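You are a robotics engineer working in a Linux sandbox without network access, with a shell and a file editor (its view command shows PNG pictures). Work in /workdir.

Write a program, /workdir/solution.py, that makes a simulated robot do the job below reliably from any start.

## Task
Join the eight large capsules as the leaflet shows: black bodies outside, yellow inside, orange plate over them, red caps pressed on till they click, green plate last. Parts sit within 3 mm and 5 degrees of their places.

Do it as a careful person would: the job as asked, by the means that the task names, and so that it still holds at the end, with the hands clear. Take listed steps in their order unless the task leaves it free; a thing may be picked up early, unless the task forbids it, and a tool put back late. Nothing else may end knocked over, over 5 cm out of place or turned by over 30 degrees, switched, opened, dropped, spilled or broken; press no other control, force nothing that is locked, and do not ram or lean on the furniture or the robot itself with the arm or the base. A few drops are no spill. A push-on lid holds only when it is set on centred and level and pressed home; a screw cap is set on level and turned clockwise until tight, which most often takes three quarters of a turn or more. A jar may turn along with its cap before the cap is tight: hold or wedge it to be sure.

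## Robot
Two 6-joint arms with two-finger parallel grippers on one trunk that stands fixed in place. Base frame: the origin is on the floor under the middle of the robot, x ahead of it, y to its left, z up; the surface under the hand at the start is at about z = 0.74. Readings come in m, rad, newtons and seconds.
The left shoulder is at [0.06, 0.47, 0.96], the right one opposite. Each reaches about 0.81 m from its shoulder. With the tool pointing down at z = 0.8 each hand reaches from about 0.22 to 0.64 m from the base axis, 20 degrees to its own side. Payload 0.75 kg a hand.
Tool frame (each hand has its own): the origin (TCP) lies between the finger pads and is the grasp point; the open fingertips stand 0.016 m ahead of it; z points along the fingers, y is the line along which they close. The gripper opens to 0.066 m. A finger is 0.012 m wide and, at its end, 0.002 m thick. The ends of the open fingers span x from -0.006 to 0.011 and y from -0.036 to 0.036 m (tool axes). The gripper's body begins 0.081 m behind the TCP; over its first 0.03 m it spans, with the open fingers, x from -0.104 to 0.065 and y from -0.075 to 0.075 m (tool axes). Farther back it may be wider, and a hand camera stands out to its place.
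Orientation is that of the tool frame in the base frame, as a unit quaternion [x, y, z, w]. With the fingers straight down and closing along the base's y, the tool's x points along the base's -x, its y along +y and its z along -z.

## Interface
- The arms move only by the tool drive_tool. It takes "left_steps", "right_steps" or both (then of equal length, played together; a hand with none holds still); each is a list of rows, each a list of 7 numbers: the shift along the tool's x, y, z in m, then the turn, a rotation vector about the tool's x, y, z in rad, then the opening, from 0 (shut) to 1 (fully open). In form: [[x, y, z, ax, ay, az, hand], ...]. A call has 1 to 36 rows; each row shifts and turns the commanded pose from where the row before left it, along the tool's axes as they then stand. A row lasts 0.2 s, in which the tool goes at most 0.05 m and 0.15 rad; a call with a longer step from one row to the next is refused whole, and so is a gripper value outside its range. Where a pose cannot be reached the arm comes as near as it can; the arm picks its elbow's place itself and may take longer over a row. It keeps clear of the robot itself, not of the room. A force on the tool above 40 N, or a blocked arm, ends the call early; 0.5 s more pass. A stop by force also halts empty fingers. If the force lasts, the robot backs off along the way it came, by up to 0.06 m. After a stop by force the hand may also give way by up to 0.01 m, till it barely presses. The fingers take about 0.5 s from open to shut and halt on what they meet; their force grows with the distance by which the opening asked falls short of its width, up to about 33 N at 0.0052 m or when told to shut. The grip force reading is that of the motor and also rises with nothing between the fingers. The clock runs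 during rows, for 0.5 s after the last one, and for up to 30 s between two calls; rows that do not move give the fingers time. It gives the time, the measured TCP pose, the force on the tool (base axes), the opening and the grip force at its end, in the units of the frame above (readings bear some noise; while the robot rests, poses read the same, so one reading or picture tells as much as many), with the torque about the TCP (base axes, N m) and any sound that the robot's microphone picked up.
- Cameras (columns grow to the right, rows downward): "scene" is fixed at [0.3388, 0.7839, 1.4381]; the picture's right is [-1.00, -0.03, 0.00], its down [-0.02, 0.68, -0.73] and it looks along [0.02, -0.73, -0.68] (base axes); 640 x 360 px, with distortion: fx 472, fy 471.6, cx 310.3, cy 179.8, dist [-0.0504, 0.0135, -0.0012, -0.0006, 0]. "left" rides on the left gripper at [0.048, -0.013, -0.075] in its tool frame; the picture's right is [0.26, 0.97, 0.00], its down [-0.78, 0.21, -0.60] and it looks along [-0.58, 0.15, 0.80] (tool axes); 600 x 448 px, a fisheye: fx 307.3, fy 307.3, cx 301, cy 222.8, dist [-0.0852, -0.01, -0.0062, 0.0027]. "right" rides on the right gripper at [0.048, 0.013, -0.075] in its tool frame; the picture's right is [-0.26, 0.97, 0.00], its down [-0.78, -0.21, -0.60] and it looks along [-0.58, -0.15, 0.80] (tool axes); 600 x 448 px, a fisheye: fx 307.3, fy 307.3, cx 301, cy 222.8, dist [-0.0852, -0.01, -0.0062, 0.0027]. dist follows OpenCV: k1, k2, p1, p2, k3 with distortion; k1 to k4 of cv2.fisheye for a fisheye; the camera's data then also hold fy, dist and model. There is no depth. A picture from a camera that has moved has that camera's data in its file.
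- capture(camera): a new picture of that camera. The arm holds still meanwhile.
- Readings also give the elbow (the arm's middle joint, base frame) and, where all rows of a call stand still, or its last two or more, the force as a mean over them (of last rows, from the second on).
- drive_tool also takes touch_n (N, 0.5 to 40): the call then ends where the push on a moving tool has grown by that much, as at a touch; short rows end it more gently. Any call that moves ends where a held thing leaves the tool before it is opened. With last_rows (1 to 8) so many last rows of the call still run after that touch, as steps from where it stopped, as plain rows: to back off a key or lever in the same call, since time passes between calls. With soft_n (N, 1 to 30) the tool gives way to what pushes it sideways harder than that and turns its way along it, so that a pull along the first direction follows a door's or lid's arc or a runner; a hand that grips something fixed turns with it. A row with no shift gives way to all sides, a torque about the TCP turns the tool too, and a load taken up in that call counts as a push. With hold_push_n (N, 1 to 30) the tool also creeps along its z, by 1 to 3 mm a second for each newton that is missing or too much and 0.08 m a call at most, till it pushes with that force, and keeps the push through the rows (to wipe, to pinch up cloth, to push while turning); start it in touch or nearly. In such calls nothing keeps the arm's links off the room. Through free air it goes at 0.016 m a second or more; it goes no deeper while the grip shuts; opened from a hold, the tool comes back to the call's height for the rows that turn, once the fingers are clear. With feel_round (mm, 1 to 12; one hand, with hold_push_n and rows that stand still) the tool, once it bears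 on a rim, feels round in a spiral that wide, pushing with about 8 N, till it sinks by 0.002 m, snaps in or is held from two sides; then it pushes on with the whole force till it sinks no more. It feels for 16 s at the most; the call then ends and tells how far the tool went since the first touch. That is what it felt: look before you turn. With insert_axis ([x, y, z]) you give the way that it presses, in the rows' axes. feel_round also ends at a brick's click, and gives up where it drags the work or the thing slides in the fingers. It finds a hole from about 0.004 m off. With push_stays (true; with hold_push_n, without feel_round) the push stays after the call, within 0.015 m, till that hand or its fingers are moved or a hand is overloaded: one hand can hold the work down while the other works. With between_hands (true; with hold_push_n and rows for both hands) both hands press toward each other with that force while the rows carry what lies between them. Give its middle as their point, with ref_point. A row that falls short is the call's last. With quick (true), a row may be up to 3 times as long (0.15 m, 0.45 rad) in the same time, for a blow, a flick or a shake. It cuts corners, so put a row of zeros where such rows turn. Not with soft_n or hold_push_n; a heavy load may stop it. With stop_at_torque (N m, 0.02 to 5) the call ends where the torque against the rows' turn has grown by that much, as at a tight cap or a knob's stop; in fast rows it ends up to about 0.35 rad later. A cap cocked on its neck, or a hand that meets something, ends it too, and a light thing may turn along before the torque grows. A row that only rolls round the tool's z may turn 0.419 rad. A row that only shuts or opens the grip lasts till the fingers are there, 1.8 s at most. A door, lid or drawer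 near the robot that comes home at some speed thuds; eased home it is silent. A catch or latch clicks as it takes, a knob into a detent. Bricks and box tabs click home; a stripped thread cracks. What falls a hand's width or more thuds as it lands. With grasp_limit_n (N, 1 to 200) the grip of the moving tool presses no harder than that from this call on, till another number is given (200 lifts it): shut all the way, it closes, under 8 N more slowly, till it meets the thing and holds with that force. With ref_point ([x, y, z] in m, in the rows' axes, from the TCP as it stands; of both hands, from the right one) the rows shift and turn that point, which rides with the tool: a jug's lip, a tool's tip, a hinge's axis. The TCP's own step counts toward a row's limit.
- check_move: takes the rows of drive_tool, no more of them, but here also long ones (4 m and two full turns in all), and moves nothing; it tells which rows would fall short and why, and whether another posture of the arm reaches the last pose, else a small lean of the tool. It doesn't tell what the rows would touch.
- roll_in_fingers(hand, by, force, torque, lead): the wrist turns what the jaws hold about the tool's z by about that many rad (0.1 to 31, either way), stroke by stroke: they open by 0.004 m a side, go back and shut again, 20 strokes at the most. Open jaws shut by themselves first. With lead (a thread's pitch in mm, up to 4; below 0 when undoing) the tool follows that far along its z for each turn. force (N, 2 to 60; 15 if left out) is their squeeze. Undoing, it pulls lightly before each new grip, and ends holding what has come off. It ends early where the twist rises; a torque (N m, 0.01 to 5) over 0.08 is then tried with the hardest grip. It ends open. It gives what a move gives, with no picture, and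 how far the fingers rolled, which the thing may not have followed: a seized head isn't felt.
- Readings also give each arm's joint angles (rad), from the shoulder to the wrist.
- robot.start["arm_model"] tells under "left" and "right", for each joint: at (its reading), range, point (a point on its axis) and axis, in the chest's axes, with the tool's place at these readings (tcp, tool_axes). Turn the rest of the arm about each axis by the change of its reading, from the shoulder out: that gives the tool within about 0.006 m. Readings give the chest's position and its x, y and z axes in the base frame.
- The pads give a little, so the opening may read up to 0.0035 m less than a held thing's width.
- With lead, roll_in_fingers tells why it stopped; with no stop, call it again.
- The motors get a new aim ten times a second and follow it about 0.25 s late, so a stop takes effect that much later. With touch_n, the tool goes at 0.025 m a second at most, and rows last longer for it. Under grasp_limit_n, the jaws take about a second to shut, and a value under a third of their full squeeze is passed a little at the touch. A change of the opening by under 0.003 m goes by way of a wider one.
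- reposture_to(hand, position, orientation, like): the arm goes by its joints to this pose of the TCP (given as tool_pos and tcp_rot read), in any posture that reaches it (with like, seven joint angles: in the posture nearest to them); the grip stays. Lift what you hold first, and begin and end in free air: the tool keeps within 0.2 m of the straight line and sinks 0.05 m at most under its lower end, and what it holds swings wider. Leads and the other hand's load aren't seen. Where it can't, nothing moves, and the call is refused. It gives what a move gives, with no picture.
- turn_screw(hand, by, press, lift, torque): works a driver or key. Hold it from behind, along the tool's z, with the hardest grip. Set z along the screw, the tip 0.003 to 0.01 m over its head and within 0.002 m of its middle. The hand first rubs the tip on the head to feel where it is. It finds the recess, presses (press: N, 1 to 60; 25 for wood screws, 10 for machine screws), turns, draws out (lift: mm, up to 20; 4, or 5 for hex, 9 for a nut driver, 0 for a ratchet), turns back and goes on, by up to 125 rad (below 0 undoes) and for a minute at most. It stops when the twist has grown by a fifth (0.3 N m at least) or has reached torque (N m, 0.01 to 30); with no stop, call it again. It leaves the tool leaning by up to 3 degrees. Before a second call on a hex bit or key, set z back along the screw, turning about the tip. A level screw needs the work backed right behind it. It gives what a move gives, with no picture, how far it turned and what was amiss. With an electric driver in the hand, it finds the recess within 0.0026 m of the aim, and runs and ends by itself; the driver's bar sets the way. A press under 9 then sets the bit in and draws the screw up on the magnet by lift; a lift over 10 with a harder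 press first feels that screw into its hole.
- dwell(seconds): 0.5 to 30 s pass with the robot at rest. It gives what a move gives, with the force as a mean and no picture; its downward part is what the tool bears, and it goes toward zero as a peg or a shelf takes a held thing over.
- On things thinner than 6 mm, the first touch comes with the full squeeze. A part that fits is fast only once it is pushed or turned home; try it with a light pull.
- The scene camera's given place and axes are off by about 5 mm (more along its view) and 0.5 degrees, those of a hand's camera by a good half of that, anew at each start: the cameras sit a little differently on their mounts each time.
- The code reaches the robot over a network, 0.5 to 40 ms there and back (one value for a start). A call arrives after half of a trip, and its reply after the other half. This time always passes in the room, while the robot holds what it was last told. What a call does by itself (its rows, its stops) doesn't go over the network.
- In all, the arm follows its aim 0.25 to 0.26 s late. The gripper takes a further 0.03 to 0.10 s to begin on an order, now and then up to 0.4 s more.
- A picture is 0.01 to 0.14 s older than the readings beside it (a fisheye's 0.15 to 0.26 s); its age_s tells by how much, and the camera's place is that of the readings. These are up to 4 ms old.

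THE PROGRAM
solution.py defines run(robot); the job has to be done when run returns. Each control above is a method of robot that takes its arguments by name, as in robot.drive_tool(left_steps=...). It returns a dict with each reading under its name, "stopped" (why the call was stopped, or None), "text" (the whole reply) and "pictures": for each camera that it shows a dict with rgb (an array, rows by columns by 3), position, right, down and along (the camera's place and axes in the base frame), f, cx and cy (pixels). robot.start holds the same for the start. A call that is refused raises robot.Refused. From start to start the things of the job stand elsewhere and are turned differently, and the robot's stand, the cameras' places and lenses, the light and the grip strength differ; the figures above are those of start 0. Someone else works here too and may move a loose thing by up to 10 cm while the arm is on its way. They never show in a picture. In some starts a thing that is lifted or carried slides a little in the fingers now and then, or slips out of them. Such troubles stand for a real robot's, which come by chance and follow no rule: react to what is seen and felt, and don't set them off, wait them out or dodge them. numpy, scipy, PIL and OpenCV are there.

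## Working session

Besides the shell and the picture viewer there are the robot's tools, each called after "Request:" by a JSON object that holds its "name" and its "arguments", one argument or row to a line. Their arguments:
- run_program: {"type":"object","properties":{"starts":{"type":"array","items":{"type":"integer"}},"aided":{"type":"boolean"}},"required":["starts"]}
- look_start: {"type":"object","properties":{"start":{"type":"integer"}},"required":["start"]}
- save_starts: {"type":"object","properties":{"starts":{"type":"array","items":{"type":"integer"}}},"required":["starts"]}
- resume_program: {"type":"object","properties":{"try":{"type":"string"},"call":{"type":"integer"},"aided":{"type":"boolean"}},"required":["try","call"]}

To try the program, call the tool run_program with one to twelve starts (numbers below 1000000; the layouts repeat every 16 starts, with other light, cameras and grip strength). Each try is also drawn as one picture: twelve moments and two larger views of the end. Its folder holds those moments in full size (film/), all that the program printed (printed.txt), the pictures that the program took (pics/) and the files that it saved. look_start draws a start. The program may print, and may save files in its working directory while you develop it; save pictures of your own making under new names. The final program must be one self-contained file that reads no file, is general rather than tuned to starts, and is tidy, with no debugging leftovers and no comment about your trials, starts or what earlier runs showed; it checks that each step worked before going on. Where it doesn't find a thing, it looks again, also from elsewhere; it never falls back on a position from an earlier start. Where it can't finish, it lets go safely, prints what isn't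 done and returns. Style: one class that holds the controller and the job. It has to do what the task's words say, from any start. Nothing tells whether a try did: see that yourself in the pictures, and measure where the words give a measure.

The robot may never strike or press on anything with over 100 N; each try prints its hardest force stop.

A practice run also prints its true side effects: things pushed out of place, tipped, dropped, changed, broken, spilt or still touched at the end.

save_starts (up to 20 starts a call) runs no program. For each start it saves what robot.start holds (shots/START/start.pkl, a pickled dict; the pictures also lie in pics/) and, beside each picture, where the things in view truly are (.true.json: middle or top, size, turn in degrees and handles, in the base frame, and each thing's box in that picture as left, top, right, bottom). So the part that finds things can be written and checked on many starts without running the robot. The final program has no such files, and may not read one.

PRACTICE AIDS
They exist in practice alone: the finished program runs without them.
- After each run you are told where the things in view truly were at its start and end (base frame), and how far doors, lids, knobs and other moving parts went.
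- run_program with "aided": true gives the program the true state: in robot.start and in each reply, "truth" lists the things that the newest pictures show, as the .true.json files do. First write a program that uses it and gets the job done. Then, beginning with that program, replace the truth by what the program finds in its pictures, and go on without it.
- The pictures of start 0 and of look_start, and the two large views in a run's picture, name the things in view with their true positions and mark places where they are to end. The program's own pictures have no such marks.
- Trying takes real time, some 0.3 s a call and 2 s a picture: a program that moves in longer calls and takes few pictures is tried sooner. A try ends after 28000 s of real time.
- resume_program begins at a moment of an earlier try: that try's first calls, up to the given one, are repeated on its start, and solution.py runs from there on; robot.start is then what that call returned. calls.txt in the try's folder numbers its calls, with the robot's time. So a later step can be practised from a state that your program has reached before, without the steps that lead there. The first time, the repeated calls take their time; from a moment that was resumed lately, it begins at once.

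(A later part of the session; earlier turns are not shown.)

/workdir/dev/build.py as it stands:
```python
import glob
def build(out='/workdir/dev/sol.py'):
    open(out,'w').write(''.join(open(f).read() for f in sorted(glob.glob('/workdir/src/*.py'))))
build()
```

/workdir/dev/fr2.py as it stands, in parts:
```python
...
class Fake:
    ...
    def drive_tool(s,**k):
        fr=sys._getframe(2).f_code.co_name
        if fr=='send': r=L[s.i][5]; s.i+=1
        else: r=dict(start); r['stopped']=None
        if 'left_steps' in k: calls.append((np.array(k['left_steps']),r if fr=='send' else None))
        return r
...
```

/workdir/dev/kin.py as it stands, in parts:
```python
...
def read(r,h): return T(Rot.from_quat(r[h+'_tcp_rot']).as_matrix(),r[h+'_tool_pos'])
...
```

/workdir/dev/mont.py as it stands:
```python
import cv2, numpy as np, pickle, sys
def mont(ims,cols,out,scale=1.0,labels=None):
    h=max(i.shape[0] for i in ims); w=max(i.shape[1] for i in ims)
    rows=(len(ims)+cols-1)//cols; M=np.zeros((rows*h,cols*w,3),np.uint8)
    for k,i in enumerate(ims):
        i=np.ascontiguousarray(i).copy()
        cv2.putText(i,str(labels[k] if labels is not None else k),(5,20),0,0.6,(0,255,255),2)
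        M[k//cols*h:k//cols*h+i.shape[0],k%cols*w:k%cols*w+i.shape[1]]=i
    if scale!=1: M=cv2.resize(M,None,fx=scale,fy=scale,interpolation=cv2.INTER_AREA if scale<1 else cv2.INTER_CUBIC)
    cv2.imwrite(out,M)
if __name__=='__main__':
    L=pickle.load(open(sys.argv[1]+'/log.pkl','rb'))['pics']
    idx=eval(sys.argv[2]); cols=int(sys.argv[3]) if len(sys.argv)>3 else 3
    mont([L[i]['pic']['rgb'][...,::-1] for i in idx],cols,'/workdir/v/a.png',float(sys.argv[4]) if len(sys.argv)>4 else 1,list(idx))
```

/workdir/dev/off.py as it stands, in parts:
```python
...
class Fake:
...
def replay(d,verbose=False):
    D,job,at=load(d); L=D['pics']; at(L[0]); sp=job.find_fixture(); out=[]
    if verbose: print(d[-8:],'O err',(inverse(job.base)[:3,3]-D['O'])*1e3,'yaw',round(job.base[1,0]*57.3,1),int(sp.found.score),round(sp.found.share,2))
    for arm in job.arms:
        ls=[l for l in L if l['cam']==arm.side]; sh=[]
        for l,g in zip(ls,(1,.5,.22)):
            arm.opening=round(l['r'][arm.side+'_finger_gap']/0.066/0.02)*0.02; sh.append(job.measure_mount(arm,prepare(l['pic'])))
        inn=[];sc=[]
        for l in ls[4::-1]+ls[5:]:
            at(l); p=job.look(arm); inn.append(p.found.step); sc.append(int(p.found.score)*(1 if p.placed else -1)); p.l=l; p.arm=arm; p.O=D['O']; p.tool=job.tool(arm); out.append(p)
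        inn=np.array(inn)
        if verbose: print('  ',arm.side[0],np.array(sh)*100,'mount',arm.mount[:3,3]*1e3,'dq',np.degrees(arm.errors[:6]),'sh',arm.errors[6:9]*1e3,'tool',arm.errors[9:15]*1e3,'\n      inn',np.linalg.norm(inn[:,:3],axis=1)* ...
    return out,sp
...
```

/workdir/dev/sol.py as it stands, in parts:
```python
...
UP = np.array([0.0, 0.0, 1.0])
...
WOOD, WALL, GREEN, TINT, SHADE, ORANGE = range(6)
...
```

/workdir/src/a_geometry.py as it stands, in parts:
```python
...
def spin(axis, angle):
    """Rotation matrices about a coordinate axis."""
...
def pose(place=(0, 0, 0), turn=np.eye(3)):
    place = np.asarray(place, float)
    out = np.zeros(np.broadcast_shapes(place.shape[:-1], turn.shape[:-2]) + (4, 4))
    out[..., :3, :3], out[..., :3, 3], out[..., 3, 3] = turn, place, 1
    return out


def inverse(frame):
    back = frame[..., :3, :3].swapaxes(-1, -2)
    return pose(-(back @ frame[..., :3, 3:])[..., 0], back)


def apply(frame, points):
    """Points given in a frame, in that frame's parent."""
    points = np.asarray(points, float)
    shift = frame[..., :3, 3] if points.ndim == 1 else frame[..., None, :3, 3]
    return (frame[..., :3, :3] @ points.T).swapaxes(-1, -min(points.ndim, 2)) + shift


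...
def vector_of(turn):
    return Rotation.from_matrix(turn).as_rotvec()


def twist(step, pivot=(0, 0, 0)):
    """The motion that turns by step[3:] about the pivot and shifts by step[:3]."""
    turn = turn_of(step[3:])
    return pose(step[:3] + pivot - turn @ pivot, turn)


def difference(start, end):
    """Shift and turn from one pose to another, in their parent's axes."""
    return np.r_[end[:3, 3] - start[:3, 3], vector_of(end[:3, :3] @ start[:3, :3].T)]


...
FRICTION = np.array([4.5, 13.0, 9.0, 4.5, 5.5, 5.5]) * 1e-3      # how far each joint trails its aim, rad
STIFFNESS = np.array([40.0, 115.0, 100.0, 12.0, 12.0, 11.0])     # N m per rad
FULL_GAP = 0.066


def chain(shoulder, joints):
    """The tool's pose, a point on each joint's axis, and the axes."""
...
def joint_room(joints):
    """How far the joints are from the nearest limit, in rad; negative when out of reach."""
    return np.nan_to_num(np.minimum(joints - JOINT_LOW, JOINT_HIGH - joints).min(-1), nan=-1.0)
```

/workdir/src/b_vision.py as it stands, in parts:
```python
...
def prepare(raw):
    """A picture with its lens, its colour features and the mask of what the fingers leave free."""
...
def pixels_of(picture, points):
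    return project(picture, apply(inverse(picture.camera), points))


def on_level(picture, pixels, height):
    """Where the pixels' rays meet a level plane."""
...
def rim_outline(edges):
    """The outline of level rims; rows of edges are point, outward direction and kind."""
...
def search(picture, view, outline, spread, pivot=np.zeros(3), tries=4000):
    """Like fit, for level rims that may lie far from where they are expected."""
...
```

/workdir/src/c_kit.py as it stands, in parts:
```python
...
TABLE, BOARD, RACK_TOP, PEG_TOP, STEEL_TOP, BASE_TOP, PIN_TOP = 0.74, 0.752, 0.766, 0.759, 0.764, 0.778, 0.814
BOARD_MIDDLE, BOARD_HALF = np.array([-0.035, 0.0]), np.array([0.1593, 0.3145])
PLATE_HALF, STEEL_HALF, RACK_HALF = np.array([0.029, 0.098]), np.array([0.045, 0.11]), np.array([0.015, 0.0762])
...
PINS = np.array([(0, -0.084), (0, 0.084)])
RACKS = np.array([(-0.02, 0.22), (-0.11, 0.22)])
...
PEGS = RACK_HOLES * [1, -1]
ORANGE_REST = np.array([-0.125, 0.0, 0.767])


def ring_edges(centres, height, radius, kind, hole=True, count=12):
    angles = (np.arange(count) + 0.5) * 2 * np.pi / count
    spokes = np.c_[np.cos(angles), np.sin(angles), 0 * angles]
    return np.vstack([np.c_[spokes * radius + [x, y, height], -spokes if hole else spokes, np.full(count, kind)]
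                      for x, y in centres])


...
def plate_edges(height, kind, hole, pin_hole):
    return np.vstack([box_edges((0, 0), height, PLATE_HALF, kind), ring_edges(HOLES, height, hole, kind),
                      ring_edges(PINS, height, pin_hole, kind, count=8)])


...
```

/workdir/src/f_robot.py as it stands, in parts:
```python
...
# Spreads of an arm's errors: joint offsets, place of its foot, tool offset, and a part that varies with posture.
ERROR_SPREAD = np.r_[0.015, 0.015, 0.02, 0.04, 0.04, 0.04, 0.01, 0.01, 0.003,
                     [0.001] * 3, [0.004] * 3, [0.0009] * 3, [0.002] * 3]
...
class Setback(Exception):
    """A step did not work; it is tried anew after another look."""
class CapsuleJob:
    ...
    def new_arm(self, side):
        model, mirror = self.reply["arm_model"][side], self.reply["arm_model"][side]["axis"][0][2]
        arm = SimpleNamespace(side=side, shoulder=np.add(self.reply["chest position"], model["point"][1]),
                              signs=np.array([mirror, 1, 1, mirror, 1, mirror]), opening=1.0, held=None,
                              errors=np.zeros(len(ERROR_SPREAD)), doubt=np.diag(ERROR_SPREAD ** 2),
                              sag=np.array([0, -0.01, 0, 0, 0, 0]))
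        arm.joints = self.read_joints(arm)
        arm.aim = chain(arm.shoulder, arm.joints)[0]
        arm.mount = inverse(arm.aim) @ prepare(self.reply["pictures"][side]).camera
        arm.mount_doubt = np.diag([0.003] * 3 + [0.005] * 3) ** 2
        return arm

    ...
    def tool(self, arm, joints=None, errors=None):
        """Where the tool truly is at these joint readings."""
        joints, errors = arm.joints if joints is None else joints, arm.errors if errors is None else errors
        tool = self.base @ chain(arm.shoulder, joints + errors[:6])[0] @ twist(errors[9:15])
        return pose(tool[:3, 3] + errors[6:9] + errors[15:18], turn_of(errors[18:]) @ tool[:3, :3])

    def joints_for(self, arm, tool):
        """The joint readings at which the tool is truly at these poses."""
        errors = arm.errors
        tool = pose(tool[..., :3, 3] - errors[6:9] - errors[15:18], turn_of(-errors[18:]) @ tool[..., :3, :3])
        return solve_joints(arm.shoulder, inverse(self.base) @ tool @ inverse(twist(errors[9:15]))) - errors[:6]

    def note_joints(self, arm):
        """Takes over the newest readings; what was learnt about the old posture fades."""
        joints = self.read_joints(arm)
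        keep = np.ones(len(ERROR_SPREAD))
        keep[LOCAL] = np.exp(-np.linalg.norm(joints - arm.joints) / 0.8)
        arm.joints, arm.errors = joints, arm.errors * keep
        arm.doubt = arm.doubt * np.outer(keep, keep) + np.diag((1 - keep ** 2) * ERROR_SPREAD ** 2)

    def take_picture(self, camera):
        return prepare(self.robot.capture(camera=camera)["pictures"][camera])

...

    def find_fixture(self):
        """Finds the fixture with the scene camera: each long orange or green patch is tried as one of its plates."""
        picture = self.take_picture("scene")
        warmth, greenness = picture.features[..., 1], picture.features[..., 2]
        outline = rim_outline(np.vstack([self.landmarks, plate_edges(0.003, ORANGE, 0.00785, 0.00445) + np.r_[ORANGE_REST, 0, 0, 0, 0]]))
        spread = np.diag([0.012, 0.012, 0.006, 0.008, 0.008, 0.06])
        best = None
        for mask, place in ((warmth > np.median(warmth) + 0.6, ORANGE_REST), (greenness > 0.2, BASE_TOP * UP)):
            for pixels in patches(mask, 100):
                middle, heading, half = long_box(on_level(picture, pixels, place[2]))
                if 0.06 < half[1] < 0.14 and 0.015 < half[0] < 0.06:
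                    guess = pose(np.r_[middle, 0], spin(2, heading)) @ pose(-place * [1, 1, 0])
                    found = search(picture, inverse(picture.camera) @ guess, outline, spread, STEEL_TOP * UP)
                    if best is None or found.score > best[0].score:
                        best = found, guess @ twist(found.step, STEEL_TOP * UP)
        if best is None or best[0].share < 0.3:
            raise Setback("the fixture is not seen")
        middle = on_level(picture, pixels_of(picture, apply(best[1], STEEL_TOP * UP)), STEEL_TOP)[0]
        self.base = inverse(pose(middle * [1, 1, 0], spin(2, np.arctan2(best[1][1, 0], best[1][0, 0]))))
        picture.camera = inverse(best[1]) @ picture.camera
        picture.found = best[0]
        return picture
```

View /workdir/v/a.png

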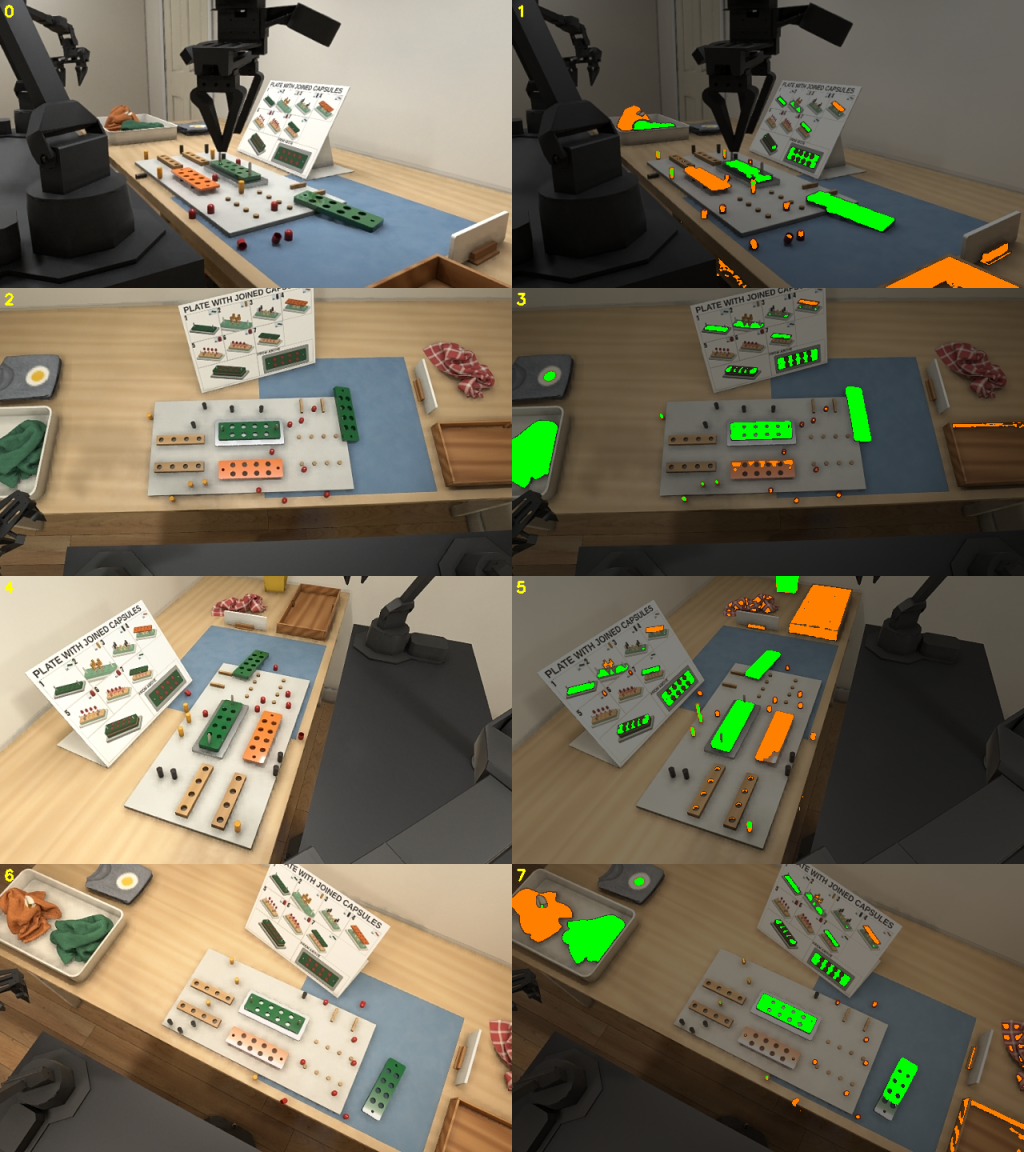

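```bash
cd /workdir/src; python3 - <<'EOF'
s=open('f_robot.py').read()
i=s.index('    def find_fixture')
s=s[:i]+'''    def place_fixture(self, picture, tilt):
        """Searches the table for the fixture in a picture whose camera may be off by about that tilt."""
        outline = rim_outline(np.vstack([self.landmarks, ORANGE_EDGES + np.r_[ORANGE_REST, 0, 0, 0, 0]]))
        spread, pivot = np.diag([0.025, 0.025, 0.006, tilt, tilt, 0.08]), STEEL_TOP * UP
        guesses = [pose((x, y, 0)) for x in np.arange(0.38, 0.66, 0.055) for y in np.arange(-0.22, 0.23, 0.055)]
        results = [search(picture, inverse(picture.camera) @ guess, outline, spread, pivot, 1500) for guess in guesses]
        found, guess = max(zip(results, guesses), key=lambda pair: pair[0].score)
        if found.share < 0.25 or found.score < 100:
            return False
        fixture = guess @ twist(found.step, pivot)
        middle = on_level(picture, pixels_of(picture, apply(fixture, pivot)), STEEL_TOP)[0]
        self.base = inverse(pose(middle * [1, 1, 0], spin(2, np.arctan2(fixture[1, 0], fixture[0, 0]))))
        picture.camera = inverse(fixture) @ picture.camera
        picture.found, picture.all = found, results
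        return True

'''
open('f_robot.py','w').write(s)
s=open('c_kit.py').read()
s=s.rstrip('\n')+'\nORANGE_EDGES = plate_edges(0.003, ORANGE, 0.00785, 0.00445)\n\n\n'
open('c_kit.py','w').write(s)
s=open('../dev/off.py').read()
s=s.replace("sp=job.find_fixture()","sp=job.take_picture('scene'); assert job.place_fixture(sp,0.008)")
open('../dev/off.py','w').write(s)
EOF
cd ../dev; cat > t1.py <<'EOF'
from off import *
OS={0:(.47,.01),3:(.47,.01),6:(.47,.01),1:(.52,.11),2:(.52,-.04),4:(.52,-.04),9:(.52,-.04),5:(.57,.11),7:(.47,-.09),11:(.47,-.09),8:(.52,.06),10:(.52,.06),12:(.52,.06),13:(.52,-.09),14:(.57,.01),15:(.52,.01)}
for n in range(16):
    rb=Fake(n); job=CapsuleJob(rb); p=prepare(rb.start['pictures']['scene']); c=p.camera[:3,3].copy(); t=time.time(); ok=job.place_fixture(p,0.008)
    print(n,ok,c*100,(inverse(job.base)[:2,3]-OS[n])*1e3,round(job.base[1,0]*57.3,1),ok and (round(p.found.share,2),sorted([int(r.score) for r in p.all])[::-1][:10]),round(time.time()-t,1))
EOF
python3 t1.py
```

```text
0 True [ 33.9  78.4 143.8] [-4.9 -9.3] 0.3 (np.float64(0.45), [362, 362, 362, 362, 362, 362, 362, 362, 362, 361]) 4.3
1 True [ 11.1  13.  174.5] [-9.7  1.2] 0.6 (np.float64(0.28), [231, 231, 230, 230, 230, 230, 230, 229, 229, 229]) 4.1
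2 True [ 22.6 -68.4 144.7] [-4.2  4.4] 0.0 (np.float64(0.35), [268, 267, 267, 266, 266, 265, 265, 264, 263, 262]) 3.8
3 True [ 17.4  63.4 144. ] [3.4 2.3] -0.3 (np.float64(0.49), [388, 388, 387, 387, 387, 387, 386, 386, 386, 385]) 3.9
4 False [ 19.8 -29.6 173.2] [-520.   40.] 0.0 False 4.2
5 True [  5.9 -29.  164.8] [-9.  -5.8] 0.1 (np.float64(0.26), [224, 224, 222, 222, 222, 221, 221, 220, 219, 216]) 3.9
6 True [ 22.7 -77.2 143.1] [ -6.9 -15. ] 0.1 (np.float64(0.54), [426, 425, 425, 425, 425, 424, 424, 423, 423, 422]) 3.9
7 True [  4.6 -30.  180.8] [9.7 8.3] -0.0 (np.float64(0.31), [258, 258, 257, 257, 256, 256, 255, 254, 176, 163]) 4.2
8 True [ 12.4  70.5 147.2] [5.  2.3] -0.2 (np.float64(0.48), [415, 414, 414, 414, 414, 414, 413, 413, 413, 269]) 4.1
9 True [ 21.9 -87.9 114.7] [11.8 32. ] -0.5 (np.float64(0.29), [230, 229, 227, 227, 226, 226, 224, 221, 210, 152]) 4.1
10 True [ 15.   -3.8 176.6] [ 9.9 12.7] 0.5 (np.float64(0.4), [312, 312, 312, 311, 311, 310, 310, 310, 309, 309]) 4.0
11 True [  2.9  -2.  178.9] [-2.6 -2.5] -0.1 (np.float64(0.39), [334, 334, 334, 334, 334, 333, 333, 333, 333, 332]) 4.6
12 True [ 13.1   1.5 179.3] [-3.6 -1.1] -0.0 (np.float64(0.3), [230, 229, 229, 229, 229, 229, 229, 228, 228, 228]) 4.6
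13 True [ -0.  -98.4 106.7] [ -7.6 -13.2] -0.2 (np.float64(0.27), [235, 234, 233, 233, 232, 232, 231, 231, 231, 230]) 4.6
14 True [ 18.8  -9.1 184.1] [ 4.3 -1.2] 0.8 (np.float64(0.3), [236, 236, 236, 235, 235, 235, 235, 235, 234, 138]) 4.8
15 False [ 20.1 -28.6 175.5] [-520.  -10.] 0.0 False 4.9
```

```bash
cd /workdir/src; python3 - <<'EOF'
s=open('f_robot.py').read()
s=s.replace("np.diag([0.025, 0.025, 0.006, tilt, tilt, 0.08])","np.diag([0.03, 0.03, 0.012, tilt, tilt, 0.08])")
s=s.replace("np.arange(0.38, 0.66, 0.055) for y in np.arange(-0.22, 0.23, 0.055)","np.arange(0.38, 0.67, 0.07) for y in np.arange(-0.21, 0.22, 0.07)")
s=s.replace("found.share < 0.25 or","found.share < 0.22 or")
s=s.replace("middle = on_level(picture, pixels_of(picture, apply(fixture, pivot)), STEEL_TOP)[0]","middle = apply(fixture, pivot)")
s=s.replace("0.04, 0.04, 0.04, 0.01, 0.01, 0.003","0.04, 0.04, 0.04, 0.012, 0.012, 0.003")
open('f_robot.py','w').write(s)
EOF
cd ../dev; python3 t1.py | cut -c1-100; python3 off.py | grep -v "^   [lr]" | cut -c1-190
```

```text
0 True [ 33.9  78.4 143.8] [-5.5 -5.3] 0.3 (np.float64(0.45), [363, 362, 362, 362, 362, 362, 362, 36
1 True [ 11.1  13.  174.5] [-9.7  1.3] 0.6 (np.float64(0.28), [230, 230, 230, 230, 230, 230, 230, 23
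2 True [ 22.6 -68.4 144.7] [-3.1  7. ] 0.0 (np.float64(0.35), [268, 268, 267, 266, 265, 264, 263, 26
3 True [ 17.4  63.4 144. ] [3.6 1.7] -0.3 (np.float64(0.49), [388, 388, 388, 388, 387, 387, 387, 386
4 True [ 19.8 -29.6 173.2] [4.7 0.1] -0.6 (np.float64(0.25), [177, 177, 177, 177, 177, 177, 177, 109
5 True [  5.9 -29.  164.8] [-5.4 -3. ] 0.1 (np.float64(0.27), [228, 228, 228, 227, 227, 227, 227, 22
6 True [ 22.7 -77.2 143.1] [-4.1 -5.8] 0.1 (np.float64(0.54), [426, 426, 426, 425, 425, 425, 424, 42
7 True [  4.6 -30.  180.8] [5.9 6.5] -0.0 (np.float64(0.32), [262, 261, 261, 261, 261, 260, 260, 260
8 True [ 12.4  70.5 147.2] [ 7.  -1.1] -0.2 (np.float64(0.48), [415, 415, 415, 415, 414, 414, 414, 4
9 True [ 21.9 -87.9 114.7] [1.9 4.3] -0.5 (np.float64(0.3), [232, 232, 230, 230, 230, 229, 229, 228,
10 True [ 15.   -3.8 176.6] [11.3 13.1] 0.5 (np.float64(0.4), [313, 313, 313, 313, 313, 312, 312, 31
11 True [  2.9  -2.  178.9] [-4.7 -2.2] -0.1 (np.float64(0.4), [335, 335, 335, 335, 335, 335, 334, 3
12 True [ 13.1   1.5 179.3] [-2.6 -1. ] -0.0 (np.float64(0.3), [230, 230, 230, 230, 229, 229, 229, 2
13 True [ -0.  -98.4 106.7] [1.9 3.1] -0.2 (np.float64(0.27), [235, 235, 234, 234, 233, 233, 233, 23
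14 True [ 18.8  -9.1 184.1] [ 5.9 -0.8] 0.8 (np.float64(0.3), [236, 236, 236, 236, 236, 236, 236, 23
15 True [ 20.1 -28.6 175.5] [ 0.1 -4.8] -0.3 (np.float64(0.24), [168, 168, 168, 168, 167, 167, 167, 
5_start1 O err [-9.5  1.1 -0. ] yaw 0.6 424 0.52
      inn [8.3 0.8 0.6 0.2 0.4 0.7 0.5] [227, 151, 196, 105, 162, 194, 108]
      inn [7.3 1.7 1.8 0.5 0.6 0.5 1.  0.4 0.3] [338, 214, 281, 125, 201, 180, 43, 43, 60]
_start11 O err [-4.6 -2.2 -0. ] yaw -0.1 454 0.54
      inn [5.7 0.8 1.  0.2 0.4 0.3 0.3] [255, 124, 190, 123, 127, 84, 142]
      inn [10.5  0.3  0.3  0.6  0.8  0.4  0.4  0.2  0.3  0.1  0.7] [284, 179, 82, 94, 70, 57, 58, 124, 139, -10, 18]
_start12 O err [-2.6 -0.9 -0. ] yaw -0.0 344 0.44
      inn [10.1  1.3  0.7  0.4  0.4  0.7  0.1  0.5  0.5  0.8] [250, 204, 208, 110, 93, 133, 141, 182, 98, 166]
      inn [3.5 0.5 0.5 0.3 0.3 0.4 0.3] [216, 154, 86, 169, 100, 140, 86]
_start13 O err [ 1.9  3.3 -0. ] yaw -0.2 235 0.27
      inn [8.8 0.8 0.5 0.6 0.4 0.4 0.2 0.4 0.5] [293, 264, 219, 163, 242, 23, 154, 68, 179]
      inn [11.8  1.5  0.7  0.6  0.8  1.7  0.4  1.1  0.7  1.1  1.2] [203, 218, 145, 70, 77, 114, 147, 69, 61, 25, 22]
_start14 O err [ 5.8 -0.9 -0. ] yaw 0.8 327 0.41
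      inn [11.6  1.4  2.3  0.3  0.4  0.5  0.4] [235, 348, 226, 261, 223, 84, 123]
      inn [7.5 1.9 2.4 0.8 0.4 1.  0.4 0.2 0.2] [330, 301, 324, 220, 248, 58, 35, 20, 72]
5_start3 O err [ 3.5  1.9 -0. ] yaw -0.3 398 0.5
      inn [7.7 0.7 1.9 0.9 0.8 1.  1.1] [225, 238, 187, 122, 104, 133, 135]
      inn [10.3  0.5  1.1  0.2  0.4  0.7  0.2  0.8  0.2  0.3  1.1  0.4  0.3] [202, 306, 177, 91, 49, 156, 57, 51, 30, 115, 73, 218, 82]
5_start5 O err [-5.6 -3.2 -0. ] yaw 0.1 330 0.38
      inn [15.1  1.1  2.3  0.2  0.9  1.1  0.5] [274, 295, 208, 205, 204, 36, 118]
      inn [7.5 0.5 0.3 0.6 0.2 0.4 0.1 0.5 0.1 0.3] [303, 238, 258, 122, 194, 187, 31, 28, 57, 42]
5_start6 O err [-4.2 -6.  -0. ] yaw 0.1 427 0.54
      inn [11.3  0.7  0.6  0.3  0.5  0.6  0.4] [260, 261, 229, 149, 105, 191, 163]
      inn [19.6  1.3  1.1  0.5  0.2  1.5  0.5  0.5  0.4] [223, 250, 128, 71, 31, 232, 156, 160, 95]
5_start7 O err [ 6.   6.4 -0. ] yaw -0.0 408 0.49
      inn [17.   0.5  0.7  0.4  0.3  0.3  0.5] [231, 114, 186, 115, 104, 113, 137]
      inn [14.7  1.1  1.9  0.5  1.7  1.4  1.6  0.2  0.2] [251, 149, 61, 49, 41, 167, 110, -11, 0]
39.7642662525177
```

```bash
cd /workdir/src; cat > d_room.py <<'EOF'
# ---------------------------------------------------------------------------------------------- room for the hand

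MAP_CORNER, MAP_CELL, MAP_SHAPE = np.array([-0.6, -0.9]), 0.002, (550, 900)
PAD = np.array([0.0036, 0.0, 0.0095])          # the point between the fingertips that holds a thing, tool frame


def hand_points(gap):
    """Points on the fingers, and round the gripper's body with some margin, in the tool frame."""
    sections = np.array([[15.5, -1.5, 8.8, 0, 2.6], [-15, -12.5, 15, 2, 15.5], [-40, -22, 22, 4, 30], [-55, -30, 30, 4, 44]])
    finger = []
    for z in (15.5, 12, 8, 4, 0, -5, -10, -15, -22, -30, -38, -46, -55, -68):
        back, front, inner, outer = (np.interp(-z, -sections[:, 0], column) for column in sections[:, 1:].T)
        finger += [(x, y + gap * 500, z) for x in np.linspace(back, front, 3 if z > -12 else 5)
                   for y in np.linspace(inner, outer, 2 if z > -12 else 3)]
    body = [(x, y, -74) for x in np.linspace(-42, 42, 7) for y in np.linspace(-82, 82, 13)]
    cameras = [(-55, -76), (-68, -78), (-81, -81), (-95, -84), (-110, -88), (-114, -105), (-114, -125),
               (40, -57), (52, -59), (63, -64), (70, -73), (76, -84), (76, -100)]
    body += [(x, y, z) for x, z in cameras for y in np.linspace(-38, 38, 7)]
    return np.vstack([finger, np.multiply(finger, [1, -1, 1]), body]) * 1e-3


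def cells(points):
    return np.clip((points[..., :2] - MAP_CORNER) / MAP_CELL, 0, np.subtract(MAP_SHAPE, 1)).astype(int)


def height_at(heights, points):
    at = cells(np.asarray(points))
    return heights[at[..., 0], at[..., 1]]


def corners(middle, half, heading=0.0):
    signs = np.array([(-1, -1), (1, -1), (1, 1), (-1, 1)])
    return signs * half @ spin(2, heading)[:2, :2].T + np.asarray(middle)[:2]


def raise_area(heights, points, top):
    """Raises a height map to top within the convex hull of the points."""
    mask = np.zeros(MAP_SHAPE, np.uint8)
    at = (np.asarray(points)[:, 1::-1] - MAP_CORNER[::-1]) / MAP_CELL - 0.5
    cv2.fillConvexPoly(mask, cv2.convexHull(np.rint(at * 16).astype(np.int32)), 1, shift=4)
    np.maximum(heights, top, out=heights, where=mask > 0)


def raise_disc(heights, centre, radius, top):
    raise_area(heights, ring_edges([centre[:2]], 0, radius, 0), top)


def widened(heights, margin):
    size = 2 * round(margin / MAP_CELL) + 1
    return cv2.dilate(heights, cv2.getStructuringElement(cv2.MORPH_ELLIPSE, (size, size)))


def clearance(heights, tools, points):
    """How far the lowest of the points stays above the height map, for each tool pose."""
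    placed = apply(tools, points)
    return (placed[..., 2] - height_at(heights, placed)).min(-1)


def fixture_heights():
    heights = np.full(MAP_SHAPE, TABLE, np.float32)
    boxes = [(BOARD_MIDDLE, BOARD_HALF, BOARD), ((0, 0), STEEL_HALF, STEEL_TOP), ((0, 0), PLATE_HALF, BASE_TOP),
             *((rack, RACK_HALF, RACK_TOP) for rack in RACKS), *((rest, REST_HALF, REST_TOP) for rest in RESTS)]
    for middle, half, top in boxes:
        raise_area(heights, corners(middle, half - MAP_CELL / 2), top)
    for centres, radius, top in ((PEGS, 0.0055, PEG_TOP), (PINS, 0.0035, PIN_TOP)):
        for centre in centres:
            raise_disc(heights, centre, radius, top)
    return heights


EOF
python3 - <<'EOF'
s=open('c_kit.py').read()
s=s.replace("ORANGE_REST = np.array([-0.125, 0.0, 0.767])\n","""ORANGE_REST = np.array([-0.125, 0.0, 0.767])
RESTS = np.array([(-0.125, -0.036), (-0.125, 0.036), (0.09, -0.249), (0.09, -0.177)])
REST_HALF, REST_TOP = np.array([0.024, 0.005]), 0.764
""")
open('c_kit.py','w').write(s)
EOF
cat > g_motion.py <<'EOF'
    # ------------------------------------------------------------------------------------------ moving an arm

    def drive(self, arm, orders, opening=None, **options):
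        """Sends the motors' aim through these joint angles, a row each or more; True if nothing stopped it."""
        arm.opening = arm.opening if opening is None else opening
        rows, aims = [], []
        for order in orders:
            goal = chain(arm.shoulder, order + arm.sag)[0]
            step = difference(arm.aim, goal)
            count = int(max(np.linalg.norm(step[:3]) / 0.047, np.linalg.norm(step[3:]) / 0.14)) + 1
            for left in range(count, 0, -1):
                step = inverse(arm.aim) @ goal
                row = np.round(np.r_[step[:3, 3], vector_of(step[:3, :3])] / left, 4)
                arm.aim = arm.aim @ twist(row)
                rows.append([*row.tolist(), float(arm.opening)])
        arm.order = orders[-1]
        for first in range(0, len(rows), 36):
            self.reply = self.robot.drive_tool(**{arm.side + "_steps": rows[first:first + 36]}, **options)
            self.note_joints(arm)
            if self.reply["stopped"]:
                arm.aim, arm.order = chain(arm.shoulder, arm.joints)[0], arm.joints - arm.sag
                return False
        return True

    def follow(self, arm, path, opening=None, rest=1, learn=0.5):
        """Moves along a path of joint readings, each joint's aim leading by its friction."""
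        orders, before, lead = [], arm.joints, np.zeros(6)
        for joints in path:
            moving = np.abs(joints - before) > LEAST_TURN
            lead = np.where(moving, np.sign(joints - before) * FRICTION, lead)
            before = np.where(moving, joints, before)
            orders.append(joints + lead)
        if not self.drive(arm, orders + orders[-1:] * rest, opening):
            raise Setback(f"the {arm.side} arm was stopped: {self.reply['stopped']}")
        change = learn * np.clip(path[-1] - arm.joints, -0.02, 0.02)
        arm.sag, arm.order = arm.sag + change, arm.order - change

    def line(self, arm, tool, stride=0.012, **options):
        """Moves the tool straight to a pose."""
        start = self.tool(arm)
        step = difference(start, tool)
        count = int(max(np.linalg.norm(step[:3]), np.linalg.norm(step[3:]) * 0.2) / stride) + 1
        path = self.joints_for(arm, np.array([twist(step * k / count, start[:3, 3]) @ start for k in range(1, count + 1)]))
        if joint_room(path).min() < -0.06:
            raise Setback(f"the {arm.side} arm does not reach there")
        self.follow(arm, path, **options)

    def settle(self, arm, tool, within, point=PAD, tries=8):
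        """Corrects the tool's pose till its point is within that level distance of where it should be."""
        for _ in range(tries):
            now = self.tool(arm)
            miss = apply(now, point) - apply(tool, point)
            if np.hypot(*miss[:2]) < within and abs(miss[2]) < 0.0015 and np.linalg.norm(difference(now, tool)[3:]) < 0.02:
                return True
            self.line(arm, tool, rest=0)
        return False

    def travel(self, arm, tool, opening=None):
        """Swings the arm by its joints to a pose in free air, lifting it over whatever is in the way."""
        start, goal = arm.joints, self.joints_for(arm, tool)
        heights, points = widened(self.heights(), 0.016), self.carried_points(arm)
        count = int(np.abs((goal - start) / [0.07, 0.07, 0.08, 0.11, 0.1, 0.13]).max()) + 3
        share = np.arange(1, count + 1)[:, None] / count
        ends = clearance(heights, np.array([self.tool(arm), tool]), points)
        wanted = np.minimum(0.025, np.minimum(ends[0] + share * 0.15, ends[1] + (1 - share) * 0.15))[:, 0] - 0.001
        for lift in np.arange(0, 0.6, 0.04):
            path = start + (goal - start) * share - lift * np.sqrt(np.sin(np.pi * share).clip(0)) * np.eye(6)[1]
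            if (clearance(heights, np.array([self.tool(arm, joints) for joints in path]), points) >= wanted).all():
                break
        else:
            raise Setback(f"the {arm.side} arm has no free way")
        self.follow(arm, np.vstack([path[:-1], path[-2] * 0.3 + goal * 0.7, goal]), opening, rest=2, learn=0.3)

    def grip(self, arm, gap, rest=1, **options):
        """Sets the fingers' gap with the arm at rest and gives the gap that they reach."""
        self.drive(arm, [arm.order] * rest, gap / FULL_GAP, **options)
        return self.reply[arm.side + "_finger_gap"]

EOF
python3 - <<'EOF'
s=open('a_geometry.py').read()
s=s.replace("FULL_GAP = 0.066\n","LEAST_TURN = np.array([0.4, 0.6, 0.8, 1.5, 1.0, 4.0]) * 1e-3      # a joint is left alone for less than this, rad\nFULL_GAP = 0.066\n")
open('a_geometry.py','w').write(s)
s=open('f_robot.py').read()
s=s.replace("        arm.aim = chain(arm.shoulder, arm.joints)[0]\n        arm.mount =","        arm.aim, arm.order = chain(arm.shoulder, arm.joints)[0], arm.joints - arm.sag\n        arm.mount =")
open('f_robot.py','w').write(s)
EOF
cd ../dev; cat > t1.py <<'EOF'
from off import *
ims=[]
for n in (0,1,5,7,10,13,14,15):
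    rb=Fake(n); job=CapsuleJob(rb); p=prepare(rb.start['pictures']['scene']); job.place_fixture(p,0.008)
    xs=np.arange(0.5,-0.55,-0.0025); ys=np.arange(0.7,-0.7,-0.0025); P=np.stack(np.broadcast_arrays(xs[:,None],ys[None],0.74),-1)
    uv=pixels_of(p,P.reshape(-1,3)).reshape(*P.shape[:2],2); im=cv2.remap(rb.start['pictures']['scene']['rgb'][...,::-1].copy(),*uv.astype(np.float32).transpose(2,0,1),cv2.INTER_LINEAR)
    f=lambda x,y:(int((0.7-y)/0.0025),int((0.5-x)/0.0025))
    for x in np.arange(-0.4,0.5,0.1):
        for y in np.arange(-0.6,0.7,0.1): cv2.circle(im,f(x,y),1 if abs(x)+abs(y)>1e-3 else 3,(255,0,0),-1)
    cv2.line(im,f(.16,-.18),f(.22,.1),(0,0,255)); ims.append(im)
mont(ims,4,'../v/a.png',0.85,(0,1,5,7,10,13,14,15))
EOF
python3 t1.py
```

```text
(no output)
```

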